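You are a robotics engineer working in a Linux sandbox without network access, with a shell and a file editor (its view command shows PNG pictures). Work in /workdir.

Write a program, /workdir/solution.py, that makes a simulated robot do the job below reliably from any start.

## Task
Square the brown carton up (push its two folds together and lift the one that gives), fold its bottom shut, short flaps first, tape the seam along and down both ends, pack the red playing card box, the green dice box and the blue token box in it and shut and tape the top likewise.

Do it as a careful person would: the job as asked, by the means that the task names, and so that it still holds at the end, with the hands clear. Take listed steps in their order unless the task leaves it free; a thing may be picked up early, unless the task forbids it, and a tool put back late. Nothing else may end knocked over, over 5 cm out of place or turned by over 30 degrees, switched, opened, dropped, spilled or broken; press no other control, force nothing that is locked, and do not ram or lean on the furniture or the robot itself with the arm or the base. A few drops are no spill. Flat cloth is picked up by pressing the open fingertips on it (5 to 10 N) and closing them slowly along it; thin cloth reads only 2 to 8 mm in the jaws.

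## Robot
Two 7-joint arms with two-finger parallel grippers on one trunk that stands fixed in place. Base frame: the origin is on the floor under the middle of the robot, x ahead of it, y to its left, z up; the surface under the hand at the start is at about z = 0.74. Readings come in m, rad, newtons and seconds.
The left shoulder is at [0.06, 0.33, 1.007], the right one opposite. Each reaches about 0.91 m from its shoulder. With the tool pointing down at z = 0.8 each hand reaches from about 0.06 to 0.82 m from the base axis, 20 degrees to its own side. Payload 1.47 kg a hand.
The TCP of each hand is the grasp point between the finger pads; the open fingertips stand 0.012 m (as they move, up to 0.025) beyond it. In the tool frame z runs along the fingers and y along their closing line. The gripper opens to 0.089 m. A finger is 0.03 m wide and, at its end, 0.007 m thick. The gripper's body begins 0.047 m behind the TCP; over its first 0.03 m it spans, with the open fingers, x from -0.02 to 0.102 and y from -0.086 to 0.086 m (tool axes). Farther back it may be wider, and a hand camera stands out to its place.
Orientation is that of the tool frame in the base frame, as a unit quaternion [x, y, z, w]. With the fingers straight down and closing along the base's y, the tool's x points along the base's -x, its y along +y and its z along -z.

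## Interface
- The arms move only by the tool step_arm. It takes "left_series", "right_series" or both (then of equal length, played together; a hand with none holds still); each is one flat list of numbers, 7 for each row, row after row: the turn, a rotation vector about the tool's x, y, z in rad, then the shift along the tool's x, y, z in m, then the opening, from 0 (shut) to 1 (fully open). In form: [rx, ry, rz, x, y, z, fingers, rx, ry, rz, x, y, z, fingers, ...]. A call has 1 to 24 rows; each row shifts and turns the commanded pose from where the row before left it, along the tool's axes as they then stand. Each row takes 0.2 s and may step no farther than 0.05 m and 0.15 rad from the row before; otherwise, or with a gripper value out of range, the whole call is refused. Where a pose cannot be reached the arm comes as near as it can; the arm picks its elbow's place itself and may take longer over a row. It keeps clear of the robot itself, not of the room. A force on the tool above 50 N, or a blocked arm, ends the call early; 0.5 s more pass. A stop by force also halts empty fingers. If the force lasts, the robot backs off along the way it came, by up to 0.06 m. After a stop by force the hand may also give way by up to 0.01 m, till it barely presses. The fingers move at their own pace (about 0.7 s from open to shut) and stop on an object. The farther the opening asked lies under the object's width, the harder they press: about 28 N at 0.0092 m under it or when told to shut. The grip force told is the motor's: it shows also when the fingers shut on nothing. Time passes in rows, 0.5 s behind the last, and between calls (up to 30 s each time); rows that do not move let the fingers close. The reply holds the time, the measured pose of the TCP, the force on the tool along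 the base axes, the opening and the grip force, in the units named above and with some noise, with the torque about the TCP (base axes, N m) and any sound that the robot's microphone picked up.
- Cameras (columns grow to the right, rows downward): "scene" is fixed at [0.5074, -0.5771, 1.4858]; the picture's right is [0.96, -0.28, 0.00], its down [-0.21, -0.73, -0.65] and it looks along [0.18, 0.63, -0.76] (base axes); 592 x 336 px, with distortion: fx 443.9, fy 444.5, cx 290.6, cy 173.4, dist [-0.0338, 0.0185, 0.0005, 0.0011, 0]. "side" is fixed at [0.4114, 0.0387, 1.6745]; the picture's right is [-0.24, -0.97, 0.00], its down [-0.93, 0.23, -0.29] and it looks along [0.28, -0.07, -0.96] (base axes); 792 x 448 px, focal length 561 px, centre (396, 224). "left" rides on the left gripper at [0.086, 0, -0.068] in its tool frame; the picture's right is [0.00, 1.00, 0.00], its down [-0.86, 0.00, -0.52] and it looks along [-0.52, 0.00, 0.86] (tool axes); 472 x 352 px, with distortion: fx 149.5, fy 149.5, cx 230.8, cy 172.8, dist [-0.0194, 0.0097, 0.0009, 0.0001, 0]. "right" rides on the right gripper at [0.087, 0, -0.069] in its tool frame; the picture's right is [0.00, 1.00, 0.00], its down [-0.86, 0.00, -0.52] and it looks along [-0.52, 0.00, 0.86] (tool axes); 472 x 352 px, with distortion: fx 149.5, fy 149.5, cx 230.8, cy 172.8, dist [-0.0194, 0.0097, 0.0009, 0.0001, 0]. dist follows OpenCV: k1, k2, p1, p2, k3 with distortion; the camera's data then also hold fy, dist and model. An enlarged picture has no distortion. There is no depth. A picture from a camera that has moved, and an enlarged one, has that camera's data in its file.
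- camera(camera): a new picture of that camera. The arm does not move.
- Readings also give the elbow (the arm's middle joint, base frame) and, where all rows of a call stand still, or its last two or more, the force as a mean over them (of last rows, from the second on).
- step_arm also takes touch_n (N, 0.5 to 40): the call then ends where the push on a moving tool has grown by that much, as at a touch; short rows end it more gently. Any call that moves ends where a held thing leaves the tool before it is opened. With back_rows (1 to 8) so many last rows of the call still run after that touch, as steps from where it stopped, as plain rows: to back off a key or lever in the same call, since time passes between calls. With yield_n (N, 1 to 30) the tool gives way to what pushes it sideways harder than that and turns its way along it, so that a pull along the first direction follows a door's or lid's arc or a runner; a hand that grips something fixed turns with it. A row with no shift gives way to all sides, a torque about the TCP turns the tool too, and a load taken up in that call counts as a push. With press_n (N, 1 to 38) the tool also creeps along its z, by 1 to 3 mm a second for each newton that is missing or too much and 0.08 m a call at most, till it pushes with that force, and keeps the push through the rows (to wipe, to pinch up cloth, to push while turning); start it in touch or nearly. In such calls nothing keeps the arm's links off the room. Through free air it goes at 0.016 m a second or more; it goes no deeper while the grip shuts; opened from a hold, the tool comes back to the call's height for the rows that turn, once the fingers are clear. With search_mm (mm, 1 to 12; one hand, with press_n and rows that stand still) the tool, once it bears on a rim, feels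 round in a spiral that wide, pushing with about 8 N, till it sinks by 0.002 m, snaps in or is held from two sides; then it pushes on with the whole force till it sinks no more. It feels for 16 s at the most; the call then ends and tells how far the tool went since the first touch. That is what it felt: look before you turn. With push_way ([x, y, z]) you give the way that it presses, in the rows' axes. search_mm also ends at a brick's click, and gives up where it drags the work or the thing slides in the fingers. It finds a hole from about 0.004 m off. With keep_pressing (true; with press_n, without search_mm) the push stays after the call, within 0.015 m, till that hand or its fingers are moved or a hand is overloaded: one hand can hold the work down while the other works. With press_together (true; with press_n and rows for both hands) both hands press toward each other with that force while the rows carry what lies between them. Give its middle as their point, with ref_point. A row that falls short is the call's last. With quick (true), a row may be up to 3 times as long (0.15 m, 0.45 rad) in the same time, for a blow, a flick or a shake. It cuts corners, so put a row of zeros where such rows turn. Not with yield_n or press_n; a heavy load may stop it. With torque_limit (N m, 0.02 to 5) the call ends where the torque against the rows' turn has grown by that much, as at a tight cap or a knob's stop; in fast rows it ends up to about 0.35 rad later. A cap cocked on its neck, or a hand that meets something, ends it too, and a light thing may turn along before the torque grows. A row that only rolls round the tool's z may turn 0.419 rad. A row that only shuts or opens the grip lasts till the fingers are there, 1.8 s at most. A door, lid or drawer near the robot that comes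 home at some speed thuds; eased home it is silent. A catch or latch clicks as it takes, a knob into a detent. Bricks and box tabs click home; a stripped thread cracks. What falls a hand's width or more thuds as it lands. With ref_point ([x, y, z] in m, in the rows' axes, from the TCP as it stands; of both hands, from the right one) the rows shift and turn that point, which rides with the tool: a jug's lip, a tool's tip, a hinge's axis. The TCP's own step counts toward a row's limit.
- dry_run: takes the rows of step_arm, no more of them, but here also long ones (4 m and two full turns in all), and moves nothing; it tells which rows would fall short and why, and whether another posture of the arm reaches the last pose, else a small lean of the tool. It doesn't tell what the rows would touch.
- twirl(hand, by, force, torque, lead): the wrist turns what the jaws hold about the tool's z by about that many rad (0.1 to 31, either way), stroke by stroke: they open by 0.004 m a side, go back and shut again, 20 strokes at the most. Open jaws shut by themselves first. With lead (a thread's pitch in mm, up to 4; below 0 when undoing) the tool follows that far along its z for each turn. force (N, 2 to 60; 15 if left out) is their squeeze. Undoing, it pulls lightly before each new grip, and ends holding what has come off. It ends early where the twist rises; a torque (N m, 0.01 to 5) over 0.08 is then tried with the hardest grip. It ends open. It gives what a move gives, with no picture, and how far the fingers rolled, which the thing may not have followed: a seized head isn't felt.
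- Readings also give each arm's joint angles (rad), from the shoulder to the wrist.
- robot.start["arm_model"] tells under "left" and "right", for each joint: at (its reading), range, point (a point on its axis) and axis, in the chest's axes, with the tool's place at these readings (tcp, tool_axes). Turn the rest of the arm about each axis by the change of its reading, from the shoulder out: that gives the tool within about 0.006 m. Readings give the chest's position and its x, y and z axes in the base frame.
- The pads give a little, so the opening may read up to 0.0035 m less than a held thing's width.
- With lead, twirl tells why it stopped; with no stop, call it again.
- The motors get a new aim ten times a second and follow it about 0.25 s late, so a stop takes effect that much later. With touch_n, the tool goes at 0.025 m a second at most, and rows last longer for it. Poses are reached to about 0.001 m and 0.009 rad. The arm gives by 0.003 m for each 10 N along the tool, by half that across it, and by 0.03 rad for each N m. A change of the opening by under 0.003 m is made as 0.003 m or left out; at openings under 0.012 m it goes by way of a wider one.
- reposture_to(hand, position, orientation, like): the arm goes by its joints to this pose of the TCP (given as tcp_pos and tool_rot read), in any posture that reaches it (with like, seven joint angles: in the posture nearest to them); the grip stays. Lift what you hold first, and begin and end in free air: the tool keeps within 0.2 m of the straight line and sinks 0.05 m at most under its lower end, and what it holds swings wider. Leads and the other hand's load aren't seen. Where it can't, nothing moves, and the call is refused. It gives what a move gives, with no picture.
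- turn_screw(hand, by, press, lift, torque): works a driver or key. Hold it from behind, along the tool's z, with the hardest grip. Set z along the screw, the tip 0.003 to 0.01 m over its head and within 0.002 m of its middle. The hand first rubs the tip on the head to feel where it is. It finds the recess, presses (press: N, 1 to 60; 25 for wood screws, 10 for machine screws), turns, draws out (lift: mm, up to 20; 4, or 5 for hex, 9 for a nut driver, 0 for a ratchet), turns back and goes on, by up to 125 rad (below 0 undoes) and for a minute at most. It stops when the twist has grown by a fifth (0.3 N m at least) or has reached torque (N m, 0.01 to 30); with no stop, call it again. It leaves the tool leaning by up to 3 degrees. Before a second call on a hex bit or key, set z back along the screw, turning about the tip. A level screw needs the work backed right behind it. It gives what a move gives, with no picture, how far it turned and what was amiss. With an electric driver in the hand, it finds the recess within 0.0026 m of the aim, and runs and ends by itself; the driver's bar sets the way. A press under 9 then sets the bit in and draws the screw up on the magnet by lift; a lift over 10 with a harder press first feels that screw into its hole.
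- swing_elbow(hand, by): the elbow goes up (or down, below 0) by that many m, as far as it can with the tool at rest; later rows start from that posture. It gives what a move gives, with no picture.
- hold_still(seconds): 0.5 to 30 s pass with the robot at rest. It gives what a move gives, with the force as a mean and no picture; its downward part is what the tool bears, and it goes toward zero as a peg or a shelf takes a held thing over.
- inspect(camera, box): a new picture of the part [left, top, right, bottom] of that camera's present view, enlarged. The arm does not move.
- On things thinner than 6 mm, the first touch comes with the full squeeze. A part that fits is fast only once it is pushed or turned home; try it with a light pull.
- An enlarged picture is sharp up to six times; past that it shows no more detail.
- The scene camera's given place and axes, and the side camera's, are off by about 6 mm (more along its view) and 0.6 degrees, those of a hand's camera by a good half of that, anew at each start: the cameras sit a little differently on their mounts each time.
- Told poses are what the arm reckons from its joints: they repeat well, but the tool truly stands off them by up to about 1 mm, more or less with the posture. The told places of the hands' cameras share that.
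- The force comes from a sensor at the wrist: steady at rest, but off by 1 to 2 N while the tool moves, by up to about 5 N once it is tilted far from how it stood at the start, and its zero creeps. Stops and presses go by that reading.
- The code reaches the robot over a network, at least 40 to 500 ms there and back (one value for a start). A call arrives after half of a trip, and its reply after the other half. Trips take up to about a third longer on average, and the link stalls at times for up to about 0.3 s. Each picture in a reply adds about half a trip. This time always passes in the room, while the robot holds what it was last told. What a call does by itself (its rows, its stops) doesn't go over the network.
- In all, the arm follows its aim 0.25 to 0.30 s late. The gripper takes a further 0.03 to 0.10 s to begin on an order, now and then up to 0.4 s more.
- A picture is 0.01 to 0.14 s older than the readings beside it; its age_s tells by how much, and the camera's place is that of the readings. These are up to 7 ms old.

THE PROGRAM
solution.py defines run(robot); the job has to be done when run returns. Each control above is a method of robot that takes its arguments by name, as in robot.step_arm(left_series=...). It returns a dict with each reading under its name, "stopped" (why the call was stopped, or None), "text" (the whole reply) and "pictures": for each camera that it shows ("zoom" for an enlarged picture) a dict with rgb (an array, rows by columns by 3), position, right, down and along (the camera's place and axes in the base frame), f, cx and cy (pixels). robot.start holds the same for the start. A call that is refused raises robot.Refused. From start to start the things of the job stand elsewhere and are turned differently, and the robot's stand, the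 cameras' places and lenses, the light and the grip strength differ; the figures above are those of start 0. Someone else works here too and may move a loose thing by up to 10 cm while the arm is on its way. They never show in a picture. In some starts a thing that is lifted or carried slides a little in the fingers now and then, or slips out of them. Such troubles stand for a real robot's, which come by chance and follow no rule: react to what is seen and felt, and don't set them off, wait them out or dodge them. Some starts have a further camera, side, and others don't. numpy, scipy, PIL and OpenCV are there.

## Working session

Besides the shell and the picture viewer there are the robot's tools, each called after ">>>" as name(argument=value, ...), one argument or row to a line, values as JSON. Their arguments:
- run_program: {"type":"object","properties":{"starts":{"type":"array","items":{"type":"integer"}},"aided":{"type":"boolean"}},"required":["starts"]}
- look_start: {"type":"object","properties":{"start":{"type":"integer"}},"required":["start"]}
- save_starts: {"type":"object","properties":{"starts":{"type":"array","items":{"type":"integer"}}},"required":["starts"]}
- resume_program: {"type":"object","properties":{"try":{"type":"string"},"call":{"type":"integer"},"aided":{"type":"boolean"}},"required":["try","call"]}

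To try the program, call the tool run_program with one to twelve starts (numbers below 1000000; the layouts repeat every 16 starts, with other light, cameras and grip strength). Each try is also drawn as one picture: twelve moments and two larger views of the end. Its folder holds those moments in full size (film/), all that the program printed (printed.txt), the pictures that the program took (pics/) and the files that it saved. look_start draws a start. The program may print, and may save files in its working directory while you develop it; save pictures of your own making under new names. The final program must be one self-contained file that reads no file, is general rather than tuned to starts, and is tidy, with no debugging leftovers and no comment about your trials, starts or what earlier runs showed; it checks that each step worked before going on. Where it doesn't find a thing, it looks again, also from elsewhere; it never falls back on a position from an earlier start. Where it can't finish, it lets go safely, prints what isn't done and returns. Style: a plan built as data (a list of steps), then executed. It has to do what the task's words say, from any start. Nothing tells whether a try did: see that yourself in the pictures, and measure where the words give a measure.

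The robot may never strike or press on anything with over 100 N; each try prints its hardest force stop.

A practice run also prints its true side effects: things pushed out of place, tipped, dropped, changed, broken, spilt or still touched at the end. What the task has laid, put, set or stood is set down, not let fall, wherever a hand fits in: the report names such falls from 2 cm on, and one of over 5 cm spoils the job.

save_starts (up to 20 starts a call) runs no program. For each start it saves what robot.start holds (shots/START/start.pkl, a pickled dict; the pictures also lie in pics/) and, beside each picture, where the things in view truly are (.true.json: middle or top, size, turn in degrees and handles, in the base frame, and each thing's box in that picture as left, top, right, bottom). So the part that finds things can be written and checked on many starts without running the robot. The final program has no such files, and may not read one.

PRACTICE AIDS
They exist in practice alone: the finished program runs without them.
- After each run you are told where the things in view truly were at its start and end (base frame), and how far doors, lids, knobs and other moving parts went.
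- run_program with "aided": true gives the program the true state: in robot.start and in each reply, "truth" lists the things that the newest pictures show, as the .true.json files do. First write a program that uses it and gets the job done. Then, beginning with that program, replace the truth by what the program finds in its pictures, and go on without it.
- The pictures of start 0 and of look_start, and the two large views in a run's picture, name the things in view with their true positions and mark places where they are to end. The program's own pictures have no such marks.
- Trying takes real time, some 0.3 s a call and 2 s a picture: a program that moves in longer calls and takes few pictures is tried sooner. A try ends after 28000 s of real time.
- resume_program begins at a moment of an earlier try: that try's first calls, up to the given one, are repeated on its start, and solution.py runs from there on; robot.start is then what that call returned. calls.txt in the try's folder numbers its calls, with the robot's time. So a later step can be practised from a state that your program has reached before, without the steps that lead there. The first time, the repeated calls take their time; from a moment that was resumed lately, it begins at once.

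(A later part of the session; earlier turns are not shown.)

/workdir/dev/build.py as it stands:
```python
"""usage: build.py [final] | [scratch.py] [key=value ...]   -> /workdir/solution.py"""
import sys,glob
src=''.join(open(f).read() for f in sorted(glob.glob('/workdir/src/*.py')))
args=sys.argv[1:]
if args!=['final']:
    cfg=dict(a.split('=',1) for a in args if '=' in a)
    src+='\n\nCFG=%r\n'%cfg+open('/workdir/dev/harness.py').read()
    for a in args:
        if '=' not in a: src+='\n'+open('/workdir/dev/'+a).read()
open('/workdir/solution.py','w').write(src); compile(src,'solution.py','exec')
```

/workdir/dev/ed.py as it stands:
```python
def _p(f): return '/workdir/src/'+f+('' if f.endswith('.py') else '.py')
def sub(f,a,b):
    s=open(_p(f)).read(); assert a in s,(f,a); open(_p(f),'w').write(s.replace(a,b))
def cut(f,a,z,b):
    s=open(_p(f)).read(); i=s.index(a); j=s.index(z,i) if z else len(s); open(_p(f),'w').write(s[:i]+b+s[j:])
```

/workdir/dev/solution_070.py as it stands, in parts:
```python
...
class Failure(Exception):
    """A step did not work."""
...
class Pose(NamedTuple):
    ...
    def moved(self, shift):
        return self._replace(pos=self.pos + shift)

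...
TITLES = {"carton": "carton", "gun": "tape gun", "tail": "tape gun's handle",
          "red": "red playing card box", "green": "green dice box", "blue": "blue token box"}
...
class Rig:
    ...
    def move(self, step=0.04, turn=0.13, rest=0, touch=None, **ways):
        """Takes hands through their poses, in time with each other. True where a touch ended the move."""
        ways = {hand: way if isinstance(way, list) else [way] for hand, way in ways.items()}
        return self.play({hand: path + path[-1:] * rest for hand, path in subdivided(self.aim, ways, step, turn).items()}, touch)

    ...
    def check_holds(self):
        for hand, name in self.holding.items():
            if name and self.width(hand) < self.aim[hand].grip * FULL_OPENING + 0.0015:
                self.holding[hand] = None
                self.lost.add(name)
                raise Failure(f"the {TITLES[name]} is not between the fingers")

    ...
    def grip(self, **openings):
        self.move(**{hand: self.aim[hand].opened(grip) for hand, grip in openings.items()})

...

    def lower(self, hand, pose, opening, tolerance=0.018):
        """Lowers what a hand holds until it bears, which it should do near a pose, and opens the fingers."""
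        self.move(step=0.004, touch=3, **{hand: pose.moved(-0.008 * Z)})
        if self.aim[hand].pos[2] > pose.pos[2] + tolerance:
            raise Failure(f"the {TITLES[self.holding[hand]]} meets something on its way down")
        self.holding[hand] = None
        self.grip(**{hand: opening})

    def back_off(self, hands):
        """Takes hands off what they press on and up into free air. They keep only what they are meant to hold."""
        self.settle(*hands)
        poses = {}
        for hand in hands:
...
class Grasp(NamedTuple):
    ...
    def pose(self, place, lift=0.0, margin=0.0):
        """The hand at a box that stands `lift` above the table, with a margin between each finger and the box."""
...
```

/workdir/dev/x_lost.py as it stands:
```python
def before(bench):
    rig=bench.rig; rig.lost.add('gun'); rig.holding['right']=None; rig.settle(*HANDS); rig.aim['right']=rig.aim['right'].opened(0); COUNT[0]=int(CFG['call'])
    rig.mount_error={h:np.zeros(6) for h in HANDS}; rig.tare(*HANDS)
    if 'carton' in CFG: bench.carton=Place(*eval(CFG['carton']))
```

```bash
cd /workdir/dev; python - <<'E'
from ed import *
cut('e_rig','    def lower(self','        self.holding[hand] = None\n        self.grip(**{hand: opening})','''    def lower(self, hand, pose, opening, tolerance=0.018):
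        """Lowers what a hand holds until it bears, which it should do near a pose, and opens the fingers.

        A shifting load feels like a touch, so higher up the hand goes on unless it gets no farther.
        """
        above = np.inf
        while above > tolerance:
            self.move(step=0.004, touch=3, **{hand: pose.moved(-0.008 * Z)})
            before, above = above, self.aim[hand].pos[2] - pose.pos[2]
            if above > max(before - 0.006, tolerance):
                raise Failure(f"the {TITLES[self.holding[hand]]} meets something on its way down")
''')
E
python build.py x_lost.py state=059_start14/22 call=405 carton=.481,-.202,-69 stop=23 tries=6
```

```text
(no output)
```

>>> resume_program(
  try="071_start78",
  call=405,
)

```text
start 78: the program ran to its end; ended at 1032 s after 79 calls; force stops 0; side effects: none; picture: runs/073_start78/film.png
truly, at the start (base frame, m): brown carton middle [0.485, -0.122, 0.742], turned -60.0 degrees; red playing card box middle [0.495, 0.088, 0.75], turned 79.0 degrees; brown carton inside top [0.451, -0.141, 0.813], turned -60.0 degrees; green dice box middle [0.609, 0.093, 0.758], turned -105.0 degrees; blue token box middle [0.709, 0.042, 0.756], turned 151.0 degrees; brown carton back bottom flap middle [0.484, -0.283, 0.751], turned to 0.0 degrees (shut 90.0, open 0.0); brown carton front bottom flap middle [0.415, -0.162, 0.742], turned to 0.0 degrees (shut 90.0, open 0.0); brown carton left bottom flap middle [0.403, -0.134, 0.748], turned to 0.0 degrees (shut 90.0, open 0.0); brown carton back wall middle [0.555, -0.243, 0.751], turned to 178.0 degrees (shut 90.0, open 0.0); brown carton left wall middle [0.47, -0.095, 0.748], turned to 2.0 degrees (shut 90.0, open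 0.0); brown carton left top flap middle [0.537, -0.057, 0.748], turned to 0.0 degrees (shut 90.0, open 0.0); brown carton back top flap middle [0.625, -0.203, 0.751], turned to 0.0 degrees (shut 90.0, open 0.0); brown carton front top flap middle [0.556, -0.081, 0.742], turned to 0.0 degrees (shut 90.0, open 0.0)
truly, at the end (base frame, m): brown carton middle [0.548, -0.176, 0.787], turned -69.0 degrees; brown carton right top flap middle [0.505, -0.263, 0.829], turned to 90.0 degrees (shut 90.0, open 0.0); brown carton front top flap middle [0.515, -0.189, 0.833], turned to 90.3 degrees (shut 90.0, open 0.0); brown carton back top flap middle [0.447, -0.213, 0.833], turned to 90.3 degrees (shut 90.0, open 0.0); brown carton right wall middle [0.517, -0.296, 0.787], turned to 90.5 degrees (shut 90.0, open 0.0); brown carton left top flap middle [0.457, -0.139, 0.829], turned to 90.0 degrees (shut 90.0, open 0.0); brown carton back wall middle [0.413, -0.226, 0.787], turned to 89.5 degrees (shut 90.0, open 0.0); red tape gun middle [0.578, -0.525, 0.769], turned -6.0 degrees; brown carton left wall middle [0.445, -0.106, 0.787], turned to 90.5 degrees (shut 90.0, open 0.0); leaflet middle [0.878, -0.236, 0.873], turned -93.0 degrees
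truly, parts that move: brown carton back bottom flap turns from 90 (shut) to 0 (open) degrees: 0 at the start, 0 to 0 on the way, 0 at the end; brown carton front bottom flap turns from 90 (shut) to 0 (open) degrees: 0 at the start, 0 to 0 on the way, 0 at the end; brown carton left bottom flap turns from 90 (shut) to 0 (open) degrees: 0 at the start, 0 to 0 on the way, 0 at the end; brown carton back wall turns from 90 (shut) to 0 (open) degrees: 178 at the start, 89.5 to 178 on the way, 89.5 at the end; brown carton left wall turns from 90 (shut) to 0 (open) degrees: 2 at the start, 2 to 90.5 on the way, 90.5 at the end; brown carton left top flap turns from 90 (shut) to 0 (open) degrees: 0 at the start, 0 to 90 on the way, 90 at the end; brown carton back top flap turns from 90 (shut) to 0 (open) degrees: 0 at the start, 0 to 90.3 on the way, 90.3 at the end; brown carton front top flap turns from 90 (shut) to 0 (open) degrees: 0 at the start, 0 to 90.3 on the way, 90.3 at the end
put the gun back for good: the tape gun's handle meets something on its way down
put the gun back for good: the tape gun's handle meets something on its way down
put the gun back for good: the tape gun's handle meets something on its way down
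put the gun back for good: the tape gun's handle meets something on its way down
22@405 23@484 t 1032 real 410
```

```bash
cd /workdir/dev; python build.py final; cp ../solution.py solution_074.py; cp -r ../src src_074; diff solution_070.py ../solution.py | wc -l
```

```text
16
```

```bash
cd /workdir; ls; ls dev | tail -60; diff solution.py dev/solution_070.py; wc solution.py; ls runs | tail -20
```

```text
dev
m.png
m1.png
m2.png
m_scene0.png
m_scene1.png
m_side0.png
m_side1.png
m_side2.png
m_side3.png
pics
runs
shots
solution.py
src
start0
build.py
cal.pkl
e1.py
e2.py
e3.py
e4.py
e5.py
e6.py
e7.py
ed.py
fake.py
gunmap.py
harness.py
held.py
kin.py
layouts.pkl
layouts.py
lib.py
mont.py
off.py
plot.py
seams.py
seeks.py
sights.py
sk.py
solution_066.py
solution_070.py
solution_074.py
src_065_ok
src_066_ok
src_070
src_074
src_ctx10_start
src_ctx7_start
src_ctx8_start
src_ctx9_start
st
strip.py
t2.py
t3.py
t4.py
t5.py
t_b.py
t_col.py
t_flip.py
t_gw.py
t_j7.py
t_m.py
t_s2.py
t_show.py
t_tape.py
trace.py
truth.py
vis.py
why.py
x_a.py
x_drop.py
x_lost.py
x_sq.py
x_survey.py
858,867c858,861
<         """Lowers what a hand holds until it bears, which it should do near a pose, and opens the fingers.
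< 
<         A shifting load feels like a touch, so higher up the hand goes on unless it gets no farther.
<         """
<         above = np.inf
<         while above > tolerance:
<             self.move(step=0.004, touch=3, **{hand: pose.moved(-0.008 * Z)})
<             before, above = above, self.aim[hand].pos[2] - pose.pos[2]
<             if above > max(before - 0.006, tolerance):
<                 raise Failure(f"the {TITLES[self.holding[hand]]} meets something on its way down")
---
>         """Lowers what a hand holds until it bears, which it should do near a pose, and opens the fingers."""
>         self.move(step=0.004, touch=3, **{hand: pose.moved(-0.008 * Z)})
>         if self.aim[hand].pos[2] > pose.pos[2] + tolerance:
>             raise Failure(f"the {TITLES[self.holding[hand]]} meets something on its way down")
  2173  12762 108517 solution.py
066_start45
066_start50
066_start56
067_start11
068_start31
069_start31
070_start64
070_start65
070_start67
070_start68
070_start69
070_start70
071_start71
071_start73
071_start75
071_start76
071_start78
071_start79
072_start78
073_start78
```

```bash
cd /workdir; ls src dev/src_070; cat dev/build.py; cat dev/x_lost.py
```

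```text
dev/src_070:
a_base.py
b_shapes.py
c_sight.py
d_survey.py
e_rig.py
f_paths.py
g_bench.py
h_room.py
i_flat.py
j_fold.py
k_tape.py
l_pack.py
z_plan.py

src:
a_base.py
b_shapes.py
c_sight.py
d_survey.py
e_rig.py
f_paths.py
g_bench.py
h_room.py
i_flat.py
j_fold.py
k_tape.py
l_pack.py
z_plan.py
"""usage: build.py [final] | [scratch.py] [key=value ...]   -> /workdir/solution.py"""
import sys,glob
src=''.join(open(f).read() for f in sorted(glob.glob('/workdir/src/*.py')))
args=sys.argv[1:]
if args!=['final']:
    cfg=dict(a.split('=',1) for a in args if '=' in a)
    src+='\n\nCFG=%r\n'%cfg+open('/workdir/dev/harness.py').read()
    for a in args:
        if '=' not in a: src+='\n'+open('/workdir/dev/'+a).read()
open('/workdir/solution.py','w').write(src); compile(src,'solution.py','exec')
def before(bench):
    rig=bench.rig; rig.lost.add('gun'); rig.holding['right']=None; rig.settle(*HANDS); rig.aim['right']=rig.aim['right'].opened(0); COUNT[0]=int(CFG['call'])
    rig.mount_error={h:np.zeros(6) for h in HANDS}; rig.tare(*HANDS)
    if 'carton' in CFG: bench.carton=Place(*eval(CFG['carton']))
```

```bash
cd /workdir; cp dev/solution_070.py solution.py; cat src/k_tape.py
```

```text
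# ---------------------------------------------------------------------------- steps: taping

ON_END, ON_LID = END + ROLLER_RADIUS, ROLLER_RADIUS
# The roller's way: along, height, the gun's lean, and which way the surface faces (None round a corner).
STRIP_START = [(ON_END, -0.065, 5, 90), (ON_END, -0.036, 5, 90), (ON_END, -0.008, 5, 90), (ON_END, 0.002, 5, None),
               (0.108, 0.012, 5, None), (0.093, ON_LID + 0.003, 5, None), (0.093, ON_LID, 5, 0), (0.07, ON_LID, 5, 0),
               (0.045, ON_LID, 5, 0)]
STRIP_REST = [(0.02, ON_LID, 10, 0), (-0.005, ON_LID, 12, 0), (-0.03, ON_LID, 18, 0), (-0.055, ON_LID, 28, 0),
              (-0.078, ON_LID, 38, 0), (-0.095, ON_LID, 46, 0), (-0.111, 0.009, 49, None), (-ON_END - 0.004, -0.002, 49, None),
              (-ON_END - 0.004, -0.01, 49, None)]
STRIP_END = [(-ON_END, height, 49, -90) for height in (-0.01, -0.03, -0.05, -0.067)]
ROLLER_FORCE = 6.5


def strip_way(bench):
    return [taping(bench.carton, bench.stance, GUN_HELD, *where) for *where, _ in STRIP_START + STRIP_REST + STRIP_END]


def way_to_carton(bench):
    return gun_way(bench.places["gun"], bench.carton, bench.others("gun"))


def seize_handle(bench, name, pose):
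    rig = bench.rig
    rig.settle("right")
    if rig.move(step=0.01, touch=10, right=pose):
        raise Failure("the hand meets something above the handle")
    rig.seize("right", name, 0.0)
    if abs(rig.width("right") - 0.022) > 0.004:
        rig.holding["right"] = None
        raise Failure("it is not the handle that is between the fingers")


def hang_gun(bench):
    """Lifts the fallen gun by the tail of its handle, which pivots in the fingers till the gun hangs."""
    rig, arm, side = bench.rig, bench.rig.arms["right"], -1 if bench.tipped["gun"] else 1

    def lifting(angle, grip=0.0):  # the hand's camera stays above the gun, where there is room
        return on_tail(bench.places["gun"], side, angle, min(side, 0) * 30 * cos(angle), grip)

    bench.step_aside("right")
    rig.approach(right=[arm.lifted(on_tail(bench.places["gun"], side, 35, 0), 0.3), lifting(0), arm.within_reach(lifting(90))])
    if not bench.sight("gun", "right"):
        raise Failure("the tape gun is not where it was")
    rig.move(right=arm.lifted(lifting(0, 0.45), 0.2))
    seize_handle(bench, "tail", lifting(0, 0.45))
    rig.move(step=0.012, right=[arm.within_reach(lifting(angle)) for angle in range(15, 91, 15)])


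def lay_gun(bench):
    """Sets the nose of the hanging gun down at its home, and lowers the handle so that the gun lies on its right side."""
    rig, arm = bench.rig, bench.rig.arms["right"]
    laying = [on_tail(bench.home.shifted(-0.06), 1, angle, 46) for angle in range(90, 0, -15)]
    passing = np.linspace(rig.aim["right"].pos, laying[0].pos) * (1, 1, 0) + (TABLE + 0.08) * Z
    height = 0.37 if clearance(passing, bench.blocks("carton")) > 0.12 else 0.33 + bench.top
    rig.rise(height, ["right"], step=0.015)
    way = arm.way_round(rig.aim["right"], arm.lifted(laying[0], height))
    rig.move(step=0.02, turn=0.08, right=[*way, laying[0].moved(0.04 * Z)])
    rig.move(step=0.004, touch=2, right=laying[0])
    slack = rig.aim["right"].pos - laying[0].pos
    rig.move(step=0.008, right=[pose.moved(slack) for pose in laying])
    rig.lower("right", on_tail(bench.home, 1, 0, 46), 0.55)
    rig.move(step=0.02, right=on_gun(bench.home, 0.14))
    bench.places["gun"] = bench.home


def recover_gun(bench):
    """Sees to it that a gun that has left the fingers lies at its home again."""
    for _ in range(3):
        if bench.rig.holding["right"]:
            lay_gun(bench)
        if not bench.sight("gun", "right"):
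            bench.seek(["gun"])
        place, home = bench.places["gun"], bench.home
        if not bench.tipped["gun"] and place.distance(home) < 0.035 and abs(wrap(place.yaw - home.yaw)) < 20:
            return
        hang_gun(bench)
    raise Failure("the tape gun does not lie at its home")


def take_gun(bench):
    rig = bench.rig
    if rig.holding["right"] == "gun":
        return
    if "gun" in rig.lost:
        recover_gun(bench)
    rig.rise(FREE_AIR, ["right"])
    place = bench.places["gun"]
    onward = way_to_carton(bench) + ([] if bench.attempt % 2 else strip_way(bench))
    rig.approach(right=[on_gun(place, 0.28), on_gun(place), *onward])
    rig.move(right=on_gun(place, 0.14))
    if not bench.sight("gun", "right"):
        bench.seek(["gun"])
        raise Failure("the tape gun is not where it was")
    if "gun" not in rig.lost:
        bench.home = bench.places["gun"]
    rig.move(right=on_gun(bench.places["gun"], 0.07))
    bench.confirm("gun", ["right"])
    seize_handle(bench, "gun", on_gun(bench.places["gun"]))
    rig.shift("right", 0.06 * Z, step=0.006)
    rig.move(right=way_to_carton(bench))


def tape(bench):
    """With the left hand holding the flaps down, rolls one strip up the right end, along the seam and down the left end."""
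    take_gun(bench)
    rig, stance = bench.rig, bench.stance
    ready = way_to_carton(bench)[-1]
    rig.rise(ready.pos[2] - TABLE, ["right"])
    rig.approach((-5, 65), right=[ready, *strip_way(bench)])
    place = bench.view_carton(["left"])
    held = bench.in_hand("right", GUN_GRASP)
    push = ROLLER_FORCE

    def gun(*where):
        return taping(place, stance, held, *where)

    def left(hold, grip, gap):
        return on_lid(place, stance, *hold, grip, gap)

    def roll_along(way):
        nonlocal push
        for *where, facing in way:
            if facing is None:
                rig.move(step=0.007, right=gun(*where))
                push = ROLLER_FORCE
                continue
            for _ in range(4):
                rig.move(step=0.007, turn=0.06, rest=2, right=gun(*where, facing, push))
                missing = ROLLER_FORCE - rig.force("right") @ (Z * cos(facing) + place.along * sin(facing))
                push += np.clip(0.8 * missing, -5, 5)
                if missing < 2:
                    break
            else:
                raise Failure("the roller does not bear on the carton")

    rig.approach((25, 85), left=[left(SEAM_HOLD, 0.75, 0.12), left(SEAM_HOLD, 0, 0), left(SIDE_HOLD, 0, 0)])
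    bench.confirm("carton", ["left"])
    rig.move(rest=2, left=left(SEAM_HOLD, 0.75, 0.05))
    rig.tare("left")
    rig.move(step=0.005, left=[left(SEAM_HOLD, grip, gap) for grip, gap in ((0.65, 0.02), (0.5, 0), (0.3, -0.003))])
    rig.bear(lambda gap: {"left": left(SEAM_HOLD, 0.2, gap)}, -0.009, 17, -0.02)
    rig.move(rest=2, right=[gun(ON_END + 0.035, -0.04, 5), gun(ON_END + 0.015, -0.062, 5)])
    rig.tare("right")
    rig.sounds.clear()
    roll_along(STRIP_START)
    if "rip" not in rig.sounds:
        raise Failure("the tape has not taken hold")
    bench.doubts, bench.angles[:] = [bench.state], 90
    rig.move(step=0.02, rest=2, left=[left(SEAM_HOLD, 0.3, 0.025), left(SIDE_HOLD, 0.0, 0.025), left(SIDE_HOLD, 0.0, 0.008)])
    rig.tare("left")
    rig.bear(lambda gap: {"left": left(SIDE_HOLD, 0.0, gap)}, -0.009, 21, -0.022)
    roll_along(STRIP_REST)
    rig.tare("right")
    roll_along(STRIP_END)
    for lean in (43, 39, 35, 31):  # till the blade has cut the tape
        if [sound for sound in rig.sounds if sound in ("rip", "snap")][-1:] == ["rip"]:
            rig.move(step=0.005, turn=0.05, rest=2, right=gun(*STRIP_END[-1][:2], lean, -90, push))
    rig.move(step=0.006, right=gun(-ON_END - 0.02, -0.066, 35))
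    rig.move(left=[left(SIDE_HOLD, 0.0, 0.02), left(SIDE_HOLD, 0.0, 0.04).moved(0.03 * place.across)])
    rig.move(step=0.025, right=[gun(-ON_END - 0.02, 0.06, 25), gun(0.0, 0.06, 10), ready.moved((bench.top - 0.02) * Z), ready])
    bench.view_carton(["left"])
    if not bench.taped:
        raise Failure("the flaps have sprung open")


def return_gun(bench):
    rig, place = bench.rig, bench.home
    if rig.holding["right"] == "gun":
        bench.places["gun"] = place
        way = way_to_carton(bench)
        way = way[np.argmax([np.sum(pose.rot * rig.aim["right"].rot) for pose in way])::-1]
        rig.rise(way[0].pos[2] - TABLE, ["right"])
        rig.approach(right=way + [on_gun(place)])
        rig.move(right=way)
        rig.settle("right")
        laid = carrying(bench.in_hand("right", GUN_GRASP), place.at(), place.axes)
        rig.move(step=0.02, right=laid.moved(0.025 * Z))
        rig.lower("right", laid, on_gun(place).grip)
        rig.lost.discard("gun")
        rig.move(step=0.02, right=on_gun(place, 0.14))
    if "gun" in rig.lost:
        recover_gun(bench)
    elif not bench.sight("gun", "right"):
        bench.seek(["gun"])
    rig.rise(FREE_AIR, ["right"])
    rig.approach(right=[beside(bench.carton, FREE_AIR)["right"]])


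def seam_is_taped(bench):
    """Compares the colour on the seam with the board's beside it, along the lid and down both ends."""
    run, across = np.meshgrid(np.linspace(-0.135, 0.135, 55), (-0.017, 0.017, -0.031, 0.031))
    height = MIDDLE[bench.stance] + LID - np.maximum(abs(run) - END, 0)
    points = bench.carton.world(np.dstack([np.clip(run, -END, END), across, height])).reshape(-1, 3)
    covered = False
    for hand in HANDS:
        view = bench.rig.picture(hand, points, 0.02)
        tones = view.tones_at(points).reshape(*run.shape, 3) * EDGE_WEIGHTS
        seen = view.shows(points, bench.blocks("carton")).reshape(run.shape).all(0)
        covered |= seen & (np.linalg.norm(tones[:2] - tones[2:], axis=-1).mean(0) > 0.11)
    return bench.taped and all(part.mean() > 0.5 for part in (covered[:5], covered[9:28], covered[28:-9], covered[-5:]))


def look_over(bench):
    """Looks at the seam from both ends, and lays another strip if a part of it is bare."""
    empty_hands(bench)
    bench.view_carton()
    if not seam_is_taped(bench):
        tape(bench)
        return_gun(bench)
        raise Failure("a part of the seam was bare")
```

```bash
cd /workdir; ls runs/073_start78 runs/073_start78/pics | head -60; wc runs/073_start78/log.txt; cut -c1-230 runs/073_start78/log.txt | head -90
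```

```text
runs/073_start78:
22.st
23.st
calls.txt
film
film.png
log.txt
pics
printed.txt
shot_0407_gun.pkl
shot_0411_gun.pkl
shot_0458_gun.pkl
shot_0464_gun.pkl
shot_0467_gun.pkl
shot_0482_gun.pkl
solution.py

runs/073_start78/pics:
459_zoom.json
459_zoom.png
460_zoom.json
460_zoom.png
464_zoom.json
464_zoom.png
513_zoom.json
513_zoom.png
514_zoom.json
514_zoom.png
518_zoom.json
518_zoom.png
519_zoom.json
519_zoom.png
520_zoom.json
520_zoom.png
524_zoom.json
524_zoom.png
540_zoom.json
540_zoom.png
  81 1469 9489 runs/073_start78/log.txt
376 resumed 22.st [ 7.845   0.3854 -0.0525  1.0799  0.5302 -0.4975  1.0799]
405 ===== 22 put the gun back for good
407 SIGHT gun True  [ 0.658 -0.529 69.114] err ?
408 t791 return_gun>recover_gun>hang_gun L F[ 0.3 -0.5  0.8] w88.9/0 e1.1 sw-6 q[0.1 1.4 1.4] 
409 t795 return_gun>recover_gun>hang_gun R F[-0.1 -0.4  0.1] w0.0/21 e105.7 sw42 q[-0.6  1.7 -1.3] 
410 t796 return_gun>recover_gun>hang_gun R F[-0.1 -0.2 -0.2] w0.0/21 e0.3 sw42 q[-0.6  1.6 -1.3] 
411 SIGHT gun True  [ 0.661 -0.53  68.772] err ?
412 t799 return_gun>recover_gun>hang_gun R F[ 0.3 -0.3  0.3] w40.0/0 e0.7 sw43 q[-0.7  1.5 -1.4] 
413 t806 return_gun>recover_gun>hang_gun R F[-0.1 -0.4  0.2] w40.0/0 e0.8 sw44 q[-0.9  1.2 -1.3] 
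414 t807 return_gun>recover_gun>hang_gun R F[ 0.  -0.2  0. ] w22.1/28 e0.6 sw44 q[-0.8  1.2 -1.3] 
415 t813 return_gun>recover_gun>hang_gun R F[-0.2 -0.6 -3.9] w22.1/28 e1.3 sw43 q[-0.7  1.6 -1.2] 
416 t816 return_gun>recover_gun>hang_gun R F[-0.3 -0.3 -4.3] w22.1/28 e2.1 sw43 q[-0.7  1.6 -1. ] 
417 t819 return_gun>recover_gun>lay_gun R F[ 0.  -0.3 -4.3] w22.1/28 e1.8 sw39 q[-0.5  1.7 -1. ] 
418 t824 return_gun>recover_gun>lay_gun R F[ 0.  -0.1 -4.2] w22.1/28 e1.0 sw17 q[-0.2  0.3 -0.2] 
419 t827 return_gun>recover_gun>lay_gun R F[ 0.  -0.4 -4. ] w22.1/28 e1.4 sw18 q[-0.2  0.2 -0.1] 
420 t832 return_gun>recover_gun>lay_gun R F[-0.1 -0.3 -4.4] w22.1/28 e1.0 sw23 q[-0.3  0.1 -0.2] 
421 t839 return_gun>recover_gun>lay_gun R F[ 0.2 -0.7  0.4] w22.1/29 e2.1 sw58 q[-2.   0.3  0.8] 
422 t840 return_gun>recover_gun>lay_gun R F[ 0.6 -0.6 -0.4] w22.1/28 e1.9 sw61 q[-2.1  0.3  0.8] 
423 t842 return_gun>recover_gun>lay_gun R F[-0.9 -0.1 -2.5] w22.1/27 e67.4 sw65 q[-2.2  0.4  0.8] TEXT stopped in row 8 (right hand): the force on the tool changed by as much as was asked; the commanded pose now lies on the row's 
424 t843 return_gun>recover_gun>lay_gun R F[-0.9 -0.9 -1.6] w22.1/28 e67.6 sw65 q[-2.2  0.4  0.8] TEXT stopped in row 2 (right hand): the force on the tool changed by as much as was asked; the commanded pose now lies on the row's 
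424 TROUBLE Failure("the tape gun's handle meets something on its way down") lower:867<lay_gun:1742<recover_gun:1751<return_gun:1863
425 t844 let_go>let_go>back_off L F[ 0.1 -0.3  0.9] w88.9/0 e0.6 sw-6 q[0.1 1.4 1.4] R F[ 0.4  0.2 -1.1] w22.1/28 e1.1 sw64 q[-2.2  0.3  0.8] 
426 t848 let_go>let_go>back_off R F[ 0.  -0.1 -4. ] w22.1/28 e5.6 sw68 q[-0.9  0.8  0.2] 
427 t850 return_gun>recover_gun>lay_gun R F[-0.1 -0.1 -4.2] w22.1/28 e5.8 sw69 q[-0.8  0.8  0.2] 
428 t854 return_gun>recover_gun>lay_gun R F[-0.4  0.3 -4. ] w22.1/28 e7.7 sw36 q[-0.8  0.4  0.2] 
429 t857 return_gun>recover_gun>lay_gun R F[-0.1 -0.3 -4.1] w22.1/28 e7.3 sw35 q[-0.9  0.3  0.3] 
430 t862 return_gun>recover_gun>lay_gun R F[-0.2 -0.2 -4.1] w22.1/28 e5.3 sw35 q[-1.   0.2  0.3] 
431 t868 return_gun>recover_gun>lay_gun R F[-1.5  0.3  0.8] w22.1/28 e1.4 sw10 q[-1.1 -0.6  0.1] 
432 t869 return_gun>recover_gun>lay_gun R F[-1.   0.   0.7] w22.1/27 e1.6 sw13 q[-0.9 -0.6 -0.1] 
433 t871 return_gun>recover_gun>lay_gun R F[-1.   0.  -2.2] w22.1/28 e64.1 sw19 q[-0.6 -0.6 -0.4] TEXT stopped in row 9 (right hand): the force on the tool changed by as much as was asked; the commanded pose now lies on the row's 
434 t872 return_gun>recover_gun>lay_gun R F[-0.7  0.1 -2.2] w22.1/27 e64.2 sw18 q[-0.6 -0.6 -0.4] TEXT stopped in row 3 (right hand): the force on the tool changed by as much as was asked; the commanded pose now lies on the row's 
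434 TROUBLE Failure("the tape gun's handle meets something on its way down") lower:867<lay_gun:1742<recover_gun:1751<return_gun:1863
435 t873 let_go>let_go>back_off L F[ 0.2 -0.1  0.9] w88.9/0 e0.4 sw-6 q[0.1 1.4 1.4] R F[-0.1 -0.2 -1. ] w22.1/28 e1.0 sw18 q[-0.6 -0.6 -0.3] 
436 t877 let_go>let_go>back_off R F[-0.1 -0.4 -4.4] w22.1/28 e6.4 sw65 q[-0.9  0.8  0.2] 
437 t878 return_gun>recover_gun>lay_gun R F[ 0.  -0.1 -4.2] w22.1/28 e6.7 sw67 q[-0.8  0.8  0.2] 
438 t883 return_gun>recover_gun>lay_gun R F[-0.2 -0.3 -4.2] w22.1/27 e9.1 sw35 q[-0.8  0.4  0.2] 
439 t886 return_gun>recover_gun>lay_gun R F[-0.1 -0.4 -4.1] w22.1/28 e8.8 sw33 q[-0.8  0.3  0.3] 
440 t891 return_gun>recover_gun>lay_gun R F[-0.2 -0.2 -4.4] w22.1/28 e6.1 sw33 q[-0.9  0.2  0.3] 
441 t896 return_gun>recover_gun>lay_gun R F[ 0.1 -0.4  0.6] w22.1/28 e1.6 sw11 q[-1.  -0.5  0.1] 
442 t898 return_gun>recover_gun>lay_gun R F[ 1.  -0.7 -0.1] w22.1/27 e1.4 sw14 q[-0.8 -0.6 -0.1] 
443 t899 return_gun>recover_gun>lay_gun R F[-1.   0.  -2.8] w22.1/28 e83.8 sw16 q[-0.8 -0.6 -0.2] TEXT stopped in row 4 (right hand): the force on the tool changed by as much as was asked; the commanded pose now lies on the row's 
444 t900 return_gun>recover_gun>lay_gun R F[-0.9 -0.1 -2.6] w22.1/28 e80.3 sw17 q[-0.7 -0.6 -0.3] TEXT stopped in row 3 (right hand): the force on the tool changed by as much as was asked; the commanded pose now lies on the row's 
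444 TROUBLE Failure("the tape gun's handle meets something on its way down") lower:867<lay_gun:1742<recover_gun:1751<return_gun:1863
445 t901 let_go>let_go>back_off L F[-0.4 -0.1  0.9] w88.9/0 e0.8 sw-6 q[0.1 1.4 1.4] R F[ 0.  -0.2 -2.6] w22.1/28 e0.9 sw17 q[-0.7 -0.6 -0.3] 
446 t905 let_go>let_go>back_off R F[ 0.   0.2 -4.1] w22.1/28 e2.1 sw-36 q[-1.8 -1.4  1.4] 
447 t907 return_gun>recover_gun>lay_gun R F[-0.2  0.  -4.1] w22.1/28 e2.7 sw-34 q[-1.9 -1.4  1.5] 
448 t913 return_gun>recover_gun>lay_gun R F[-0.4 -0.1 -3.6] w22.1/28 e3.5 sw-19 q[-2.3 -0.9  2.4] 
449 t916 return_gun>recover_gun>lay_gun R F[-0.2  0.  -4. ] w22.1/28 e4.4 sw-16 q[-2.3 -0.7  2.2] 
450 t923 return_gun>recover_gun>lay_gun R F[ 0.2  0.  -4.2] w22.1/27 e3.3 sw-1 q[-2.1 -0.5  1.7] 
451 t928 return_gun>recover_gun>lay_gun R F[-0.9 -0.5  1.1] w22.1/28 e2.6 sw-2 q[-1.1 -0.7  0.3] 
452 t930 return_gun>recover_gun>lay_gun R F[ 0.2 -0.8  0.2] w22.1/27 e2.5 sw-5 q[-1.1 -0.8  0.2] 
453 t932 return_gun>recover_gun>lay_gun R F[ 0.3 -0.3 -2.9] w22.1/28 e60.6 sw-11 q[-1.  -0.9  0.2] TEXT stopped in row 10 (right hand): the force on the tool changed by as much as was asked; the commanded pose now lies on the row'
454 t933 return_gun>recover_gun>lay_gun R F[-0.2 -0.3 -2.6] w22.1/28 e60.8 sw-11 q[-1.  -0.9  0.2] TEXT stopped in row 2 (right hand): the force on the tool changed by as much as was asked; the commanded pose now lies on the row's
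454 TROUBLE Failure("the tape gun's handle meets something on its way down") lower:867<lay_gun:1742<recover_gun:1751<return_gun:1863
455 t934 let_go>let_go>back_off L F[-0.5 -0.5  1. ] w88.9/0 e0.5 sw-6 q[0.1 1.4 1.4] R F[-0.2  0.6 -1.6] w22.1/28 e1.1 sw-11 q[-1.  -0.9  0.2] 
456 t937 let_go>let_go>back_off R F[-0.3  0.  -0.1] w0.0/23 e85.9 sw7 q[-2.2 -0.6  1.6] TEXT stopped in row 13 (right hand): the held thing left the tool; the commanded pose is now the measured one
458 SIGHT gun False  [ 0.661 -0.53  68.772] err ?
459 t941 return_gun>recover_gun>seek R F[-0.1 -0.1  0.1] w0.0/23 e0.9 sw5 q[-2.5 -0.8  2. ] 
460 t946 return_gun>recover_gun>seek R F[-0.2 -0.3  0. ] w0.0/23 e0.5 sw6 q[-0.1  1.4  1.1] 
461 t950 return_gun>recover_gun>seek L F[-0.2 -0.1  1. ] w88.9/0 e0.5 sw6 q[-0.1  1.5  2.3] R F[ 0.  -0.4  0.1] w88.9/0 e1.3 sw1 q[-0.   1.5  1.1] 
464 SIGHT gun True  [  0.472  -0.533 347.804] err ?
465 t968 return_gun>recover_gun>hang_gun L F[-0.6 -0.3  1. ] w88.9/0 e1.0 sw-5 q[0.1 1.4 1.4] 
466 t972 return_gun>recover_gun>hang_gun R F[-0.2 -0.3  0.3] w0.0/23 e0.7 sw7 q[-0.1  1.3 -0.2] 
467 SIGHT gun True  [  0.472  -0.529 347.666] err ?
468 t975 return_gun>recover_gun>hang_gun R F[-0.1 -0.3  0.4] w40.0/0 e1.0 sw11 q[-0.2  1.  -0.2] 
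469 t982 return_gun>recover_gun>hang_gun R F[-0.1 -0.3  0.1] w40.0/0 e1.2 sw1 q[-0.   0.5 -0.3] 
470 t984 return_gun>recover_gun>hang_gun R F[-0.5 -0.7  0.3] w22.1/28 e1.2 sw1 q[-0.   0.5 -0.3] 
471 t989 return_gun>recover_gun>hang_gun R F[-0.5 -0.2 -3.9] w22.1/28 e1.0 sw1 q[-0.   1.2 -0.3] 
472 t993 return_gun>recover_gun>hang_gun R F[-0.3 -0.2 -3.9] w22.1/29 e1.1 sw-12 q[ 0.2  1.5 -0.3] 
473 t995 return_gun>recover_gun>lay_gun R F[ 0.2  0.  -4.5] w22.1/28 e1.4 sw-10 q[ 0.1  1.6 -0.3] 
474 t1000 return_gun>recover_gun>lay_gun R F[ 0.   0.1 -4. ] w22.1/28 e2.2 sw-2 q[ 0.6  0.4 -0.7] 
475 t1003 return_gun>recover_gun>lay_gun R F[ 0.2 -0.2 -3.9] w22.1/27 e1.6 sw-2 q[ 0.7  0.3 -0.9] 
476 t1009 return_gun>recover_gun>lay_gun R F[ 0.1 -0.4 -4. ] w22.1/28 e1.1 sw4 q[ 1.   0.2 -1.2] 
477 t1015 return_gun>recover_gun>lay_gun R F[ 1.1 -0.6 -0.1] w22.1/28 e3.9 sw10 q[ 2.   0.2 -2.5] 
478 t1016 return_gun>recover_gun>lay_gun R F[-0.1 -0.4  0.2] w22.1/28 e3.1 sw9 q[ 2.1  0.3 -2.6] 
479 t1021 return_gun>recover_gun>lay_gun R F[-1.  -0.3 -1.2] w22.1/28 e5.6 sw-5 q[ 2.4  0.6 -2.7] TEXT stopped in row 23 (right hand): the force on the tool changed by as much as was asked; the commanded pose now lies on the row's
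480 t1023 return_gun>recover_gun>lay_gun R F[0.1 0.  0.2] w48.9/0 e2.1 sw-6 q[ 2.4  0.6 -2.7] 
481 t1026 return_gun>recover_gun>lay_gun R F[-0.2 -0.1 -0.2] w48.9/0 e1.8 sw1 q[ 1.8  0.2 -2. ] 
482 SIGHT gun True  [  0.579  -0.525 353.425] err ?
483 t1028 return_gun>rise R F[-0.1 -0.3 -0.1] w48.9/0 e3.0 sw4 q[ 0.6  0.4 -0.8] 
484 t1032 return_gun>approach R F[ 0.1 -0.3 -0.4] w88.9/0 e2.0 sw3 q[0.2 1.6 1.1] 
```

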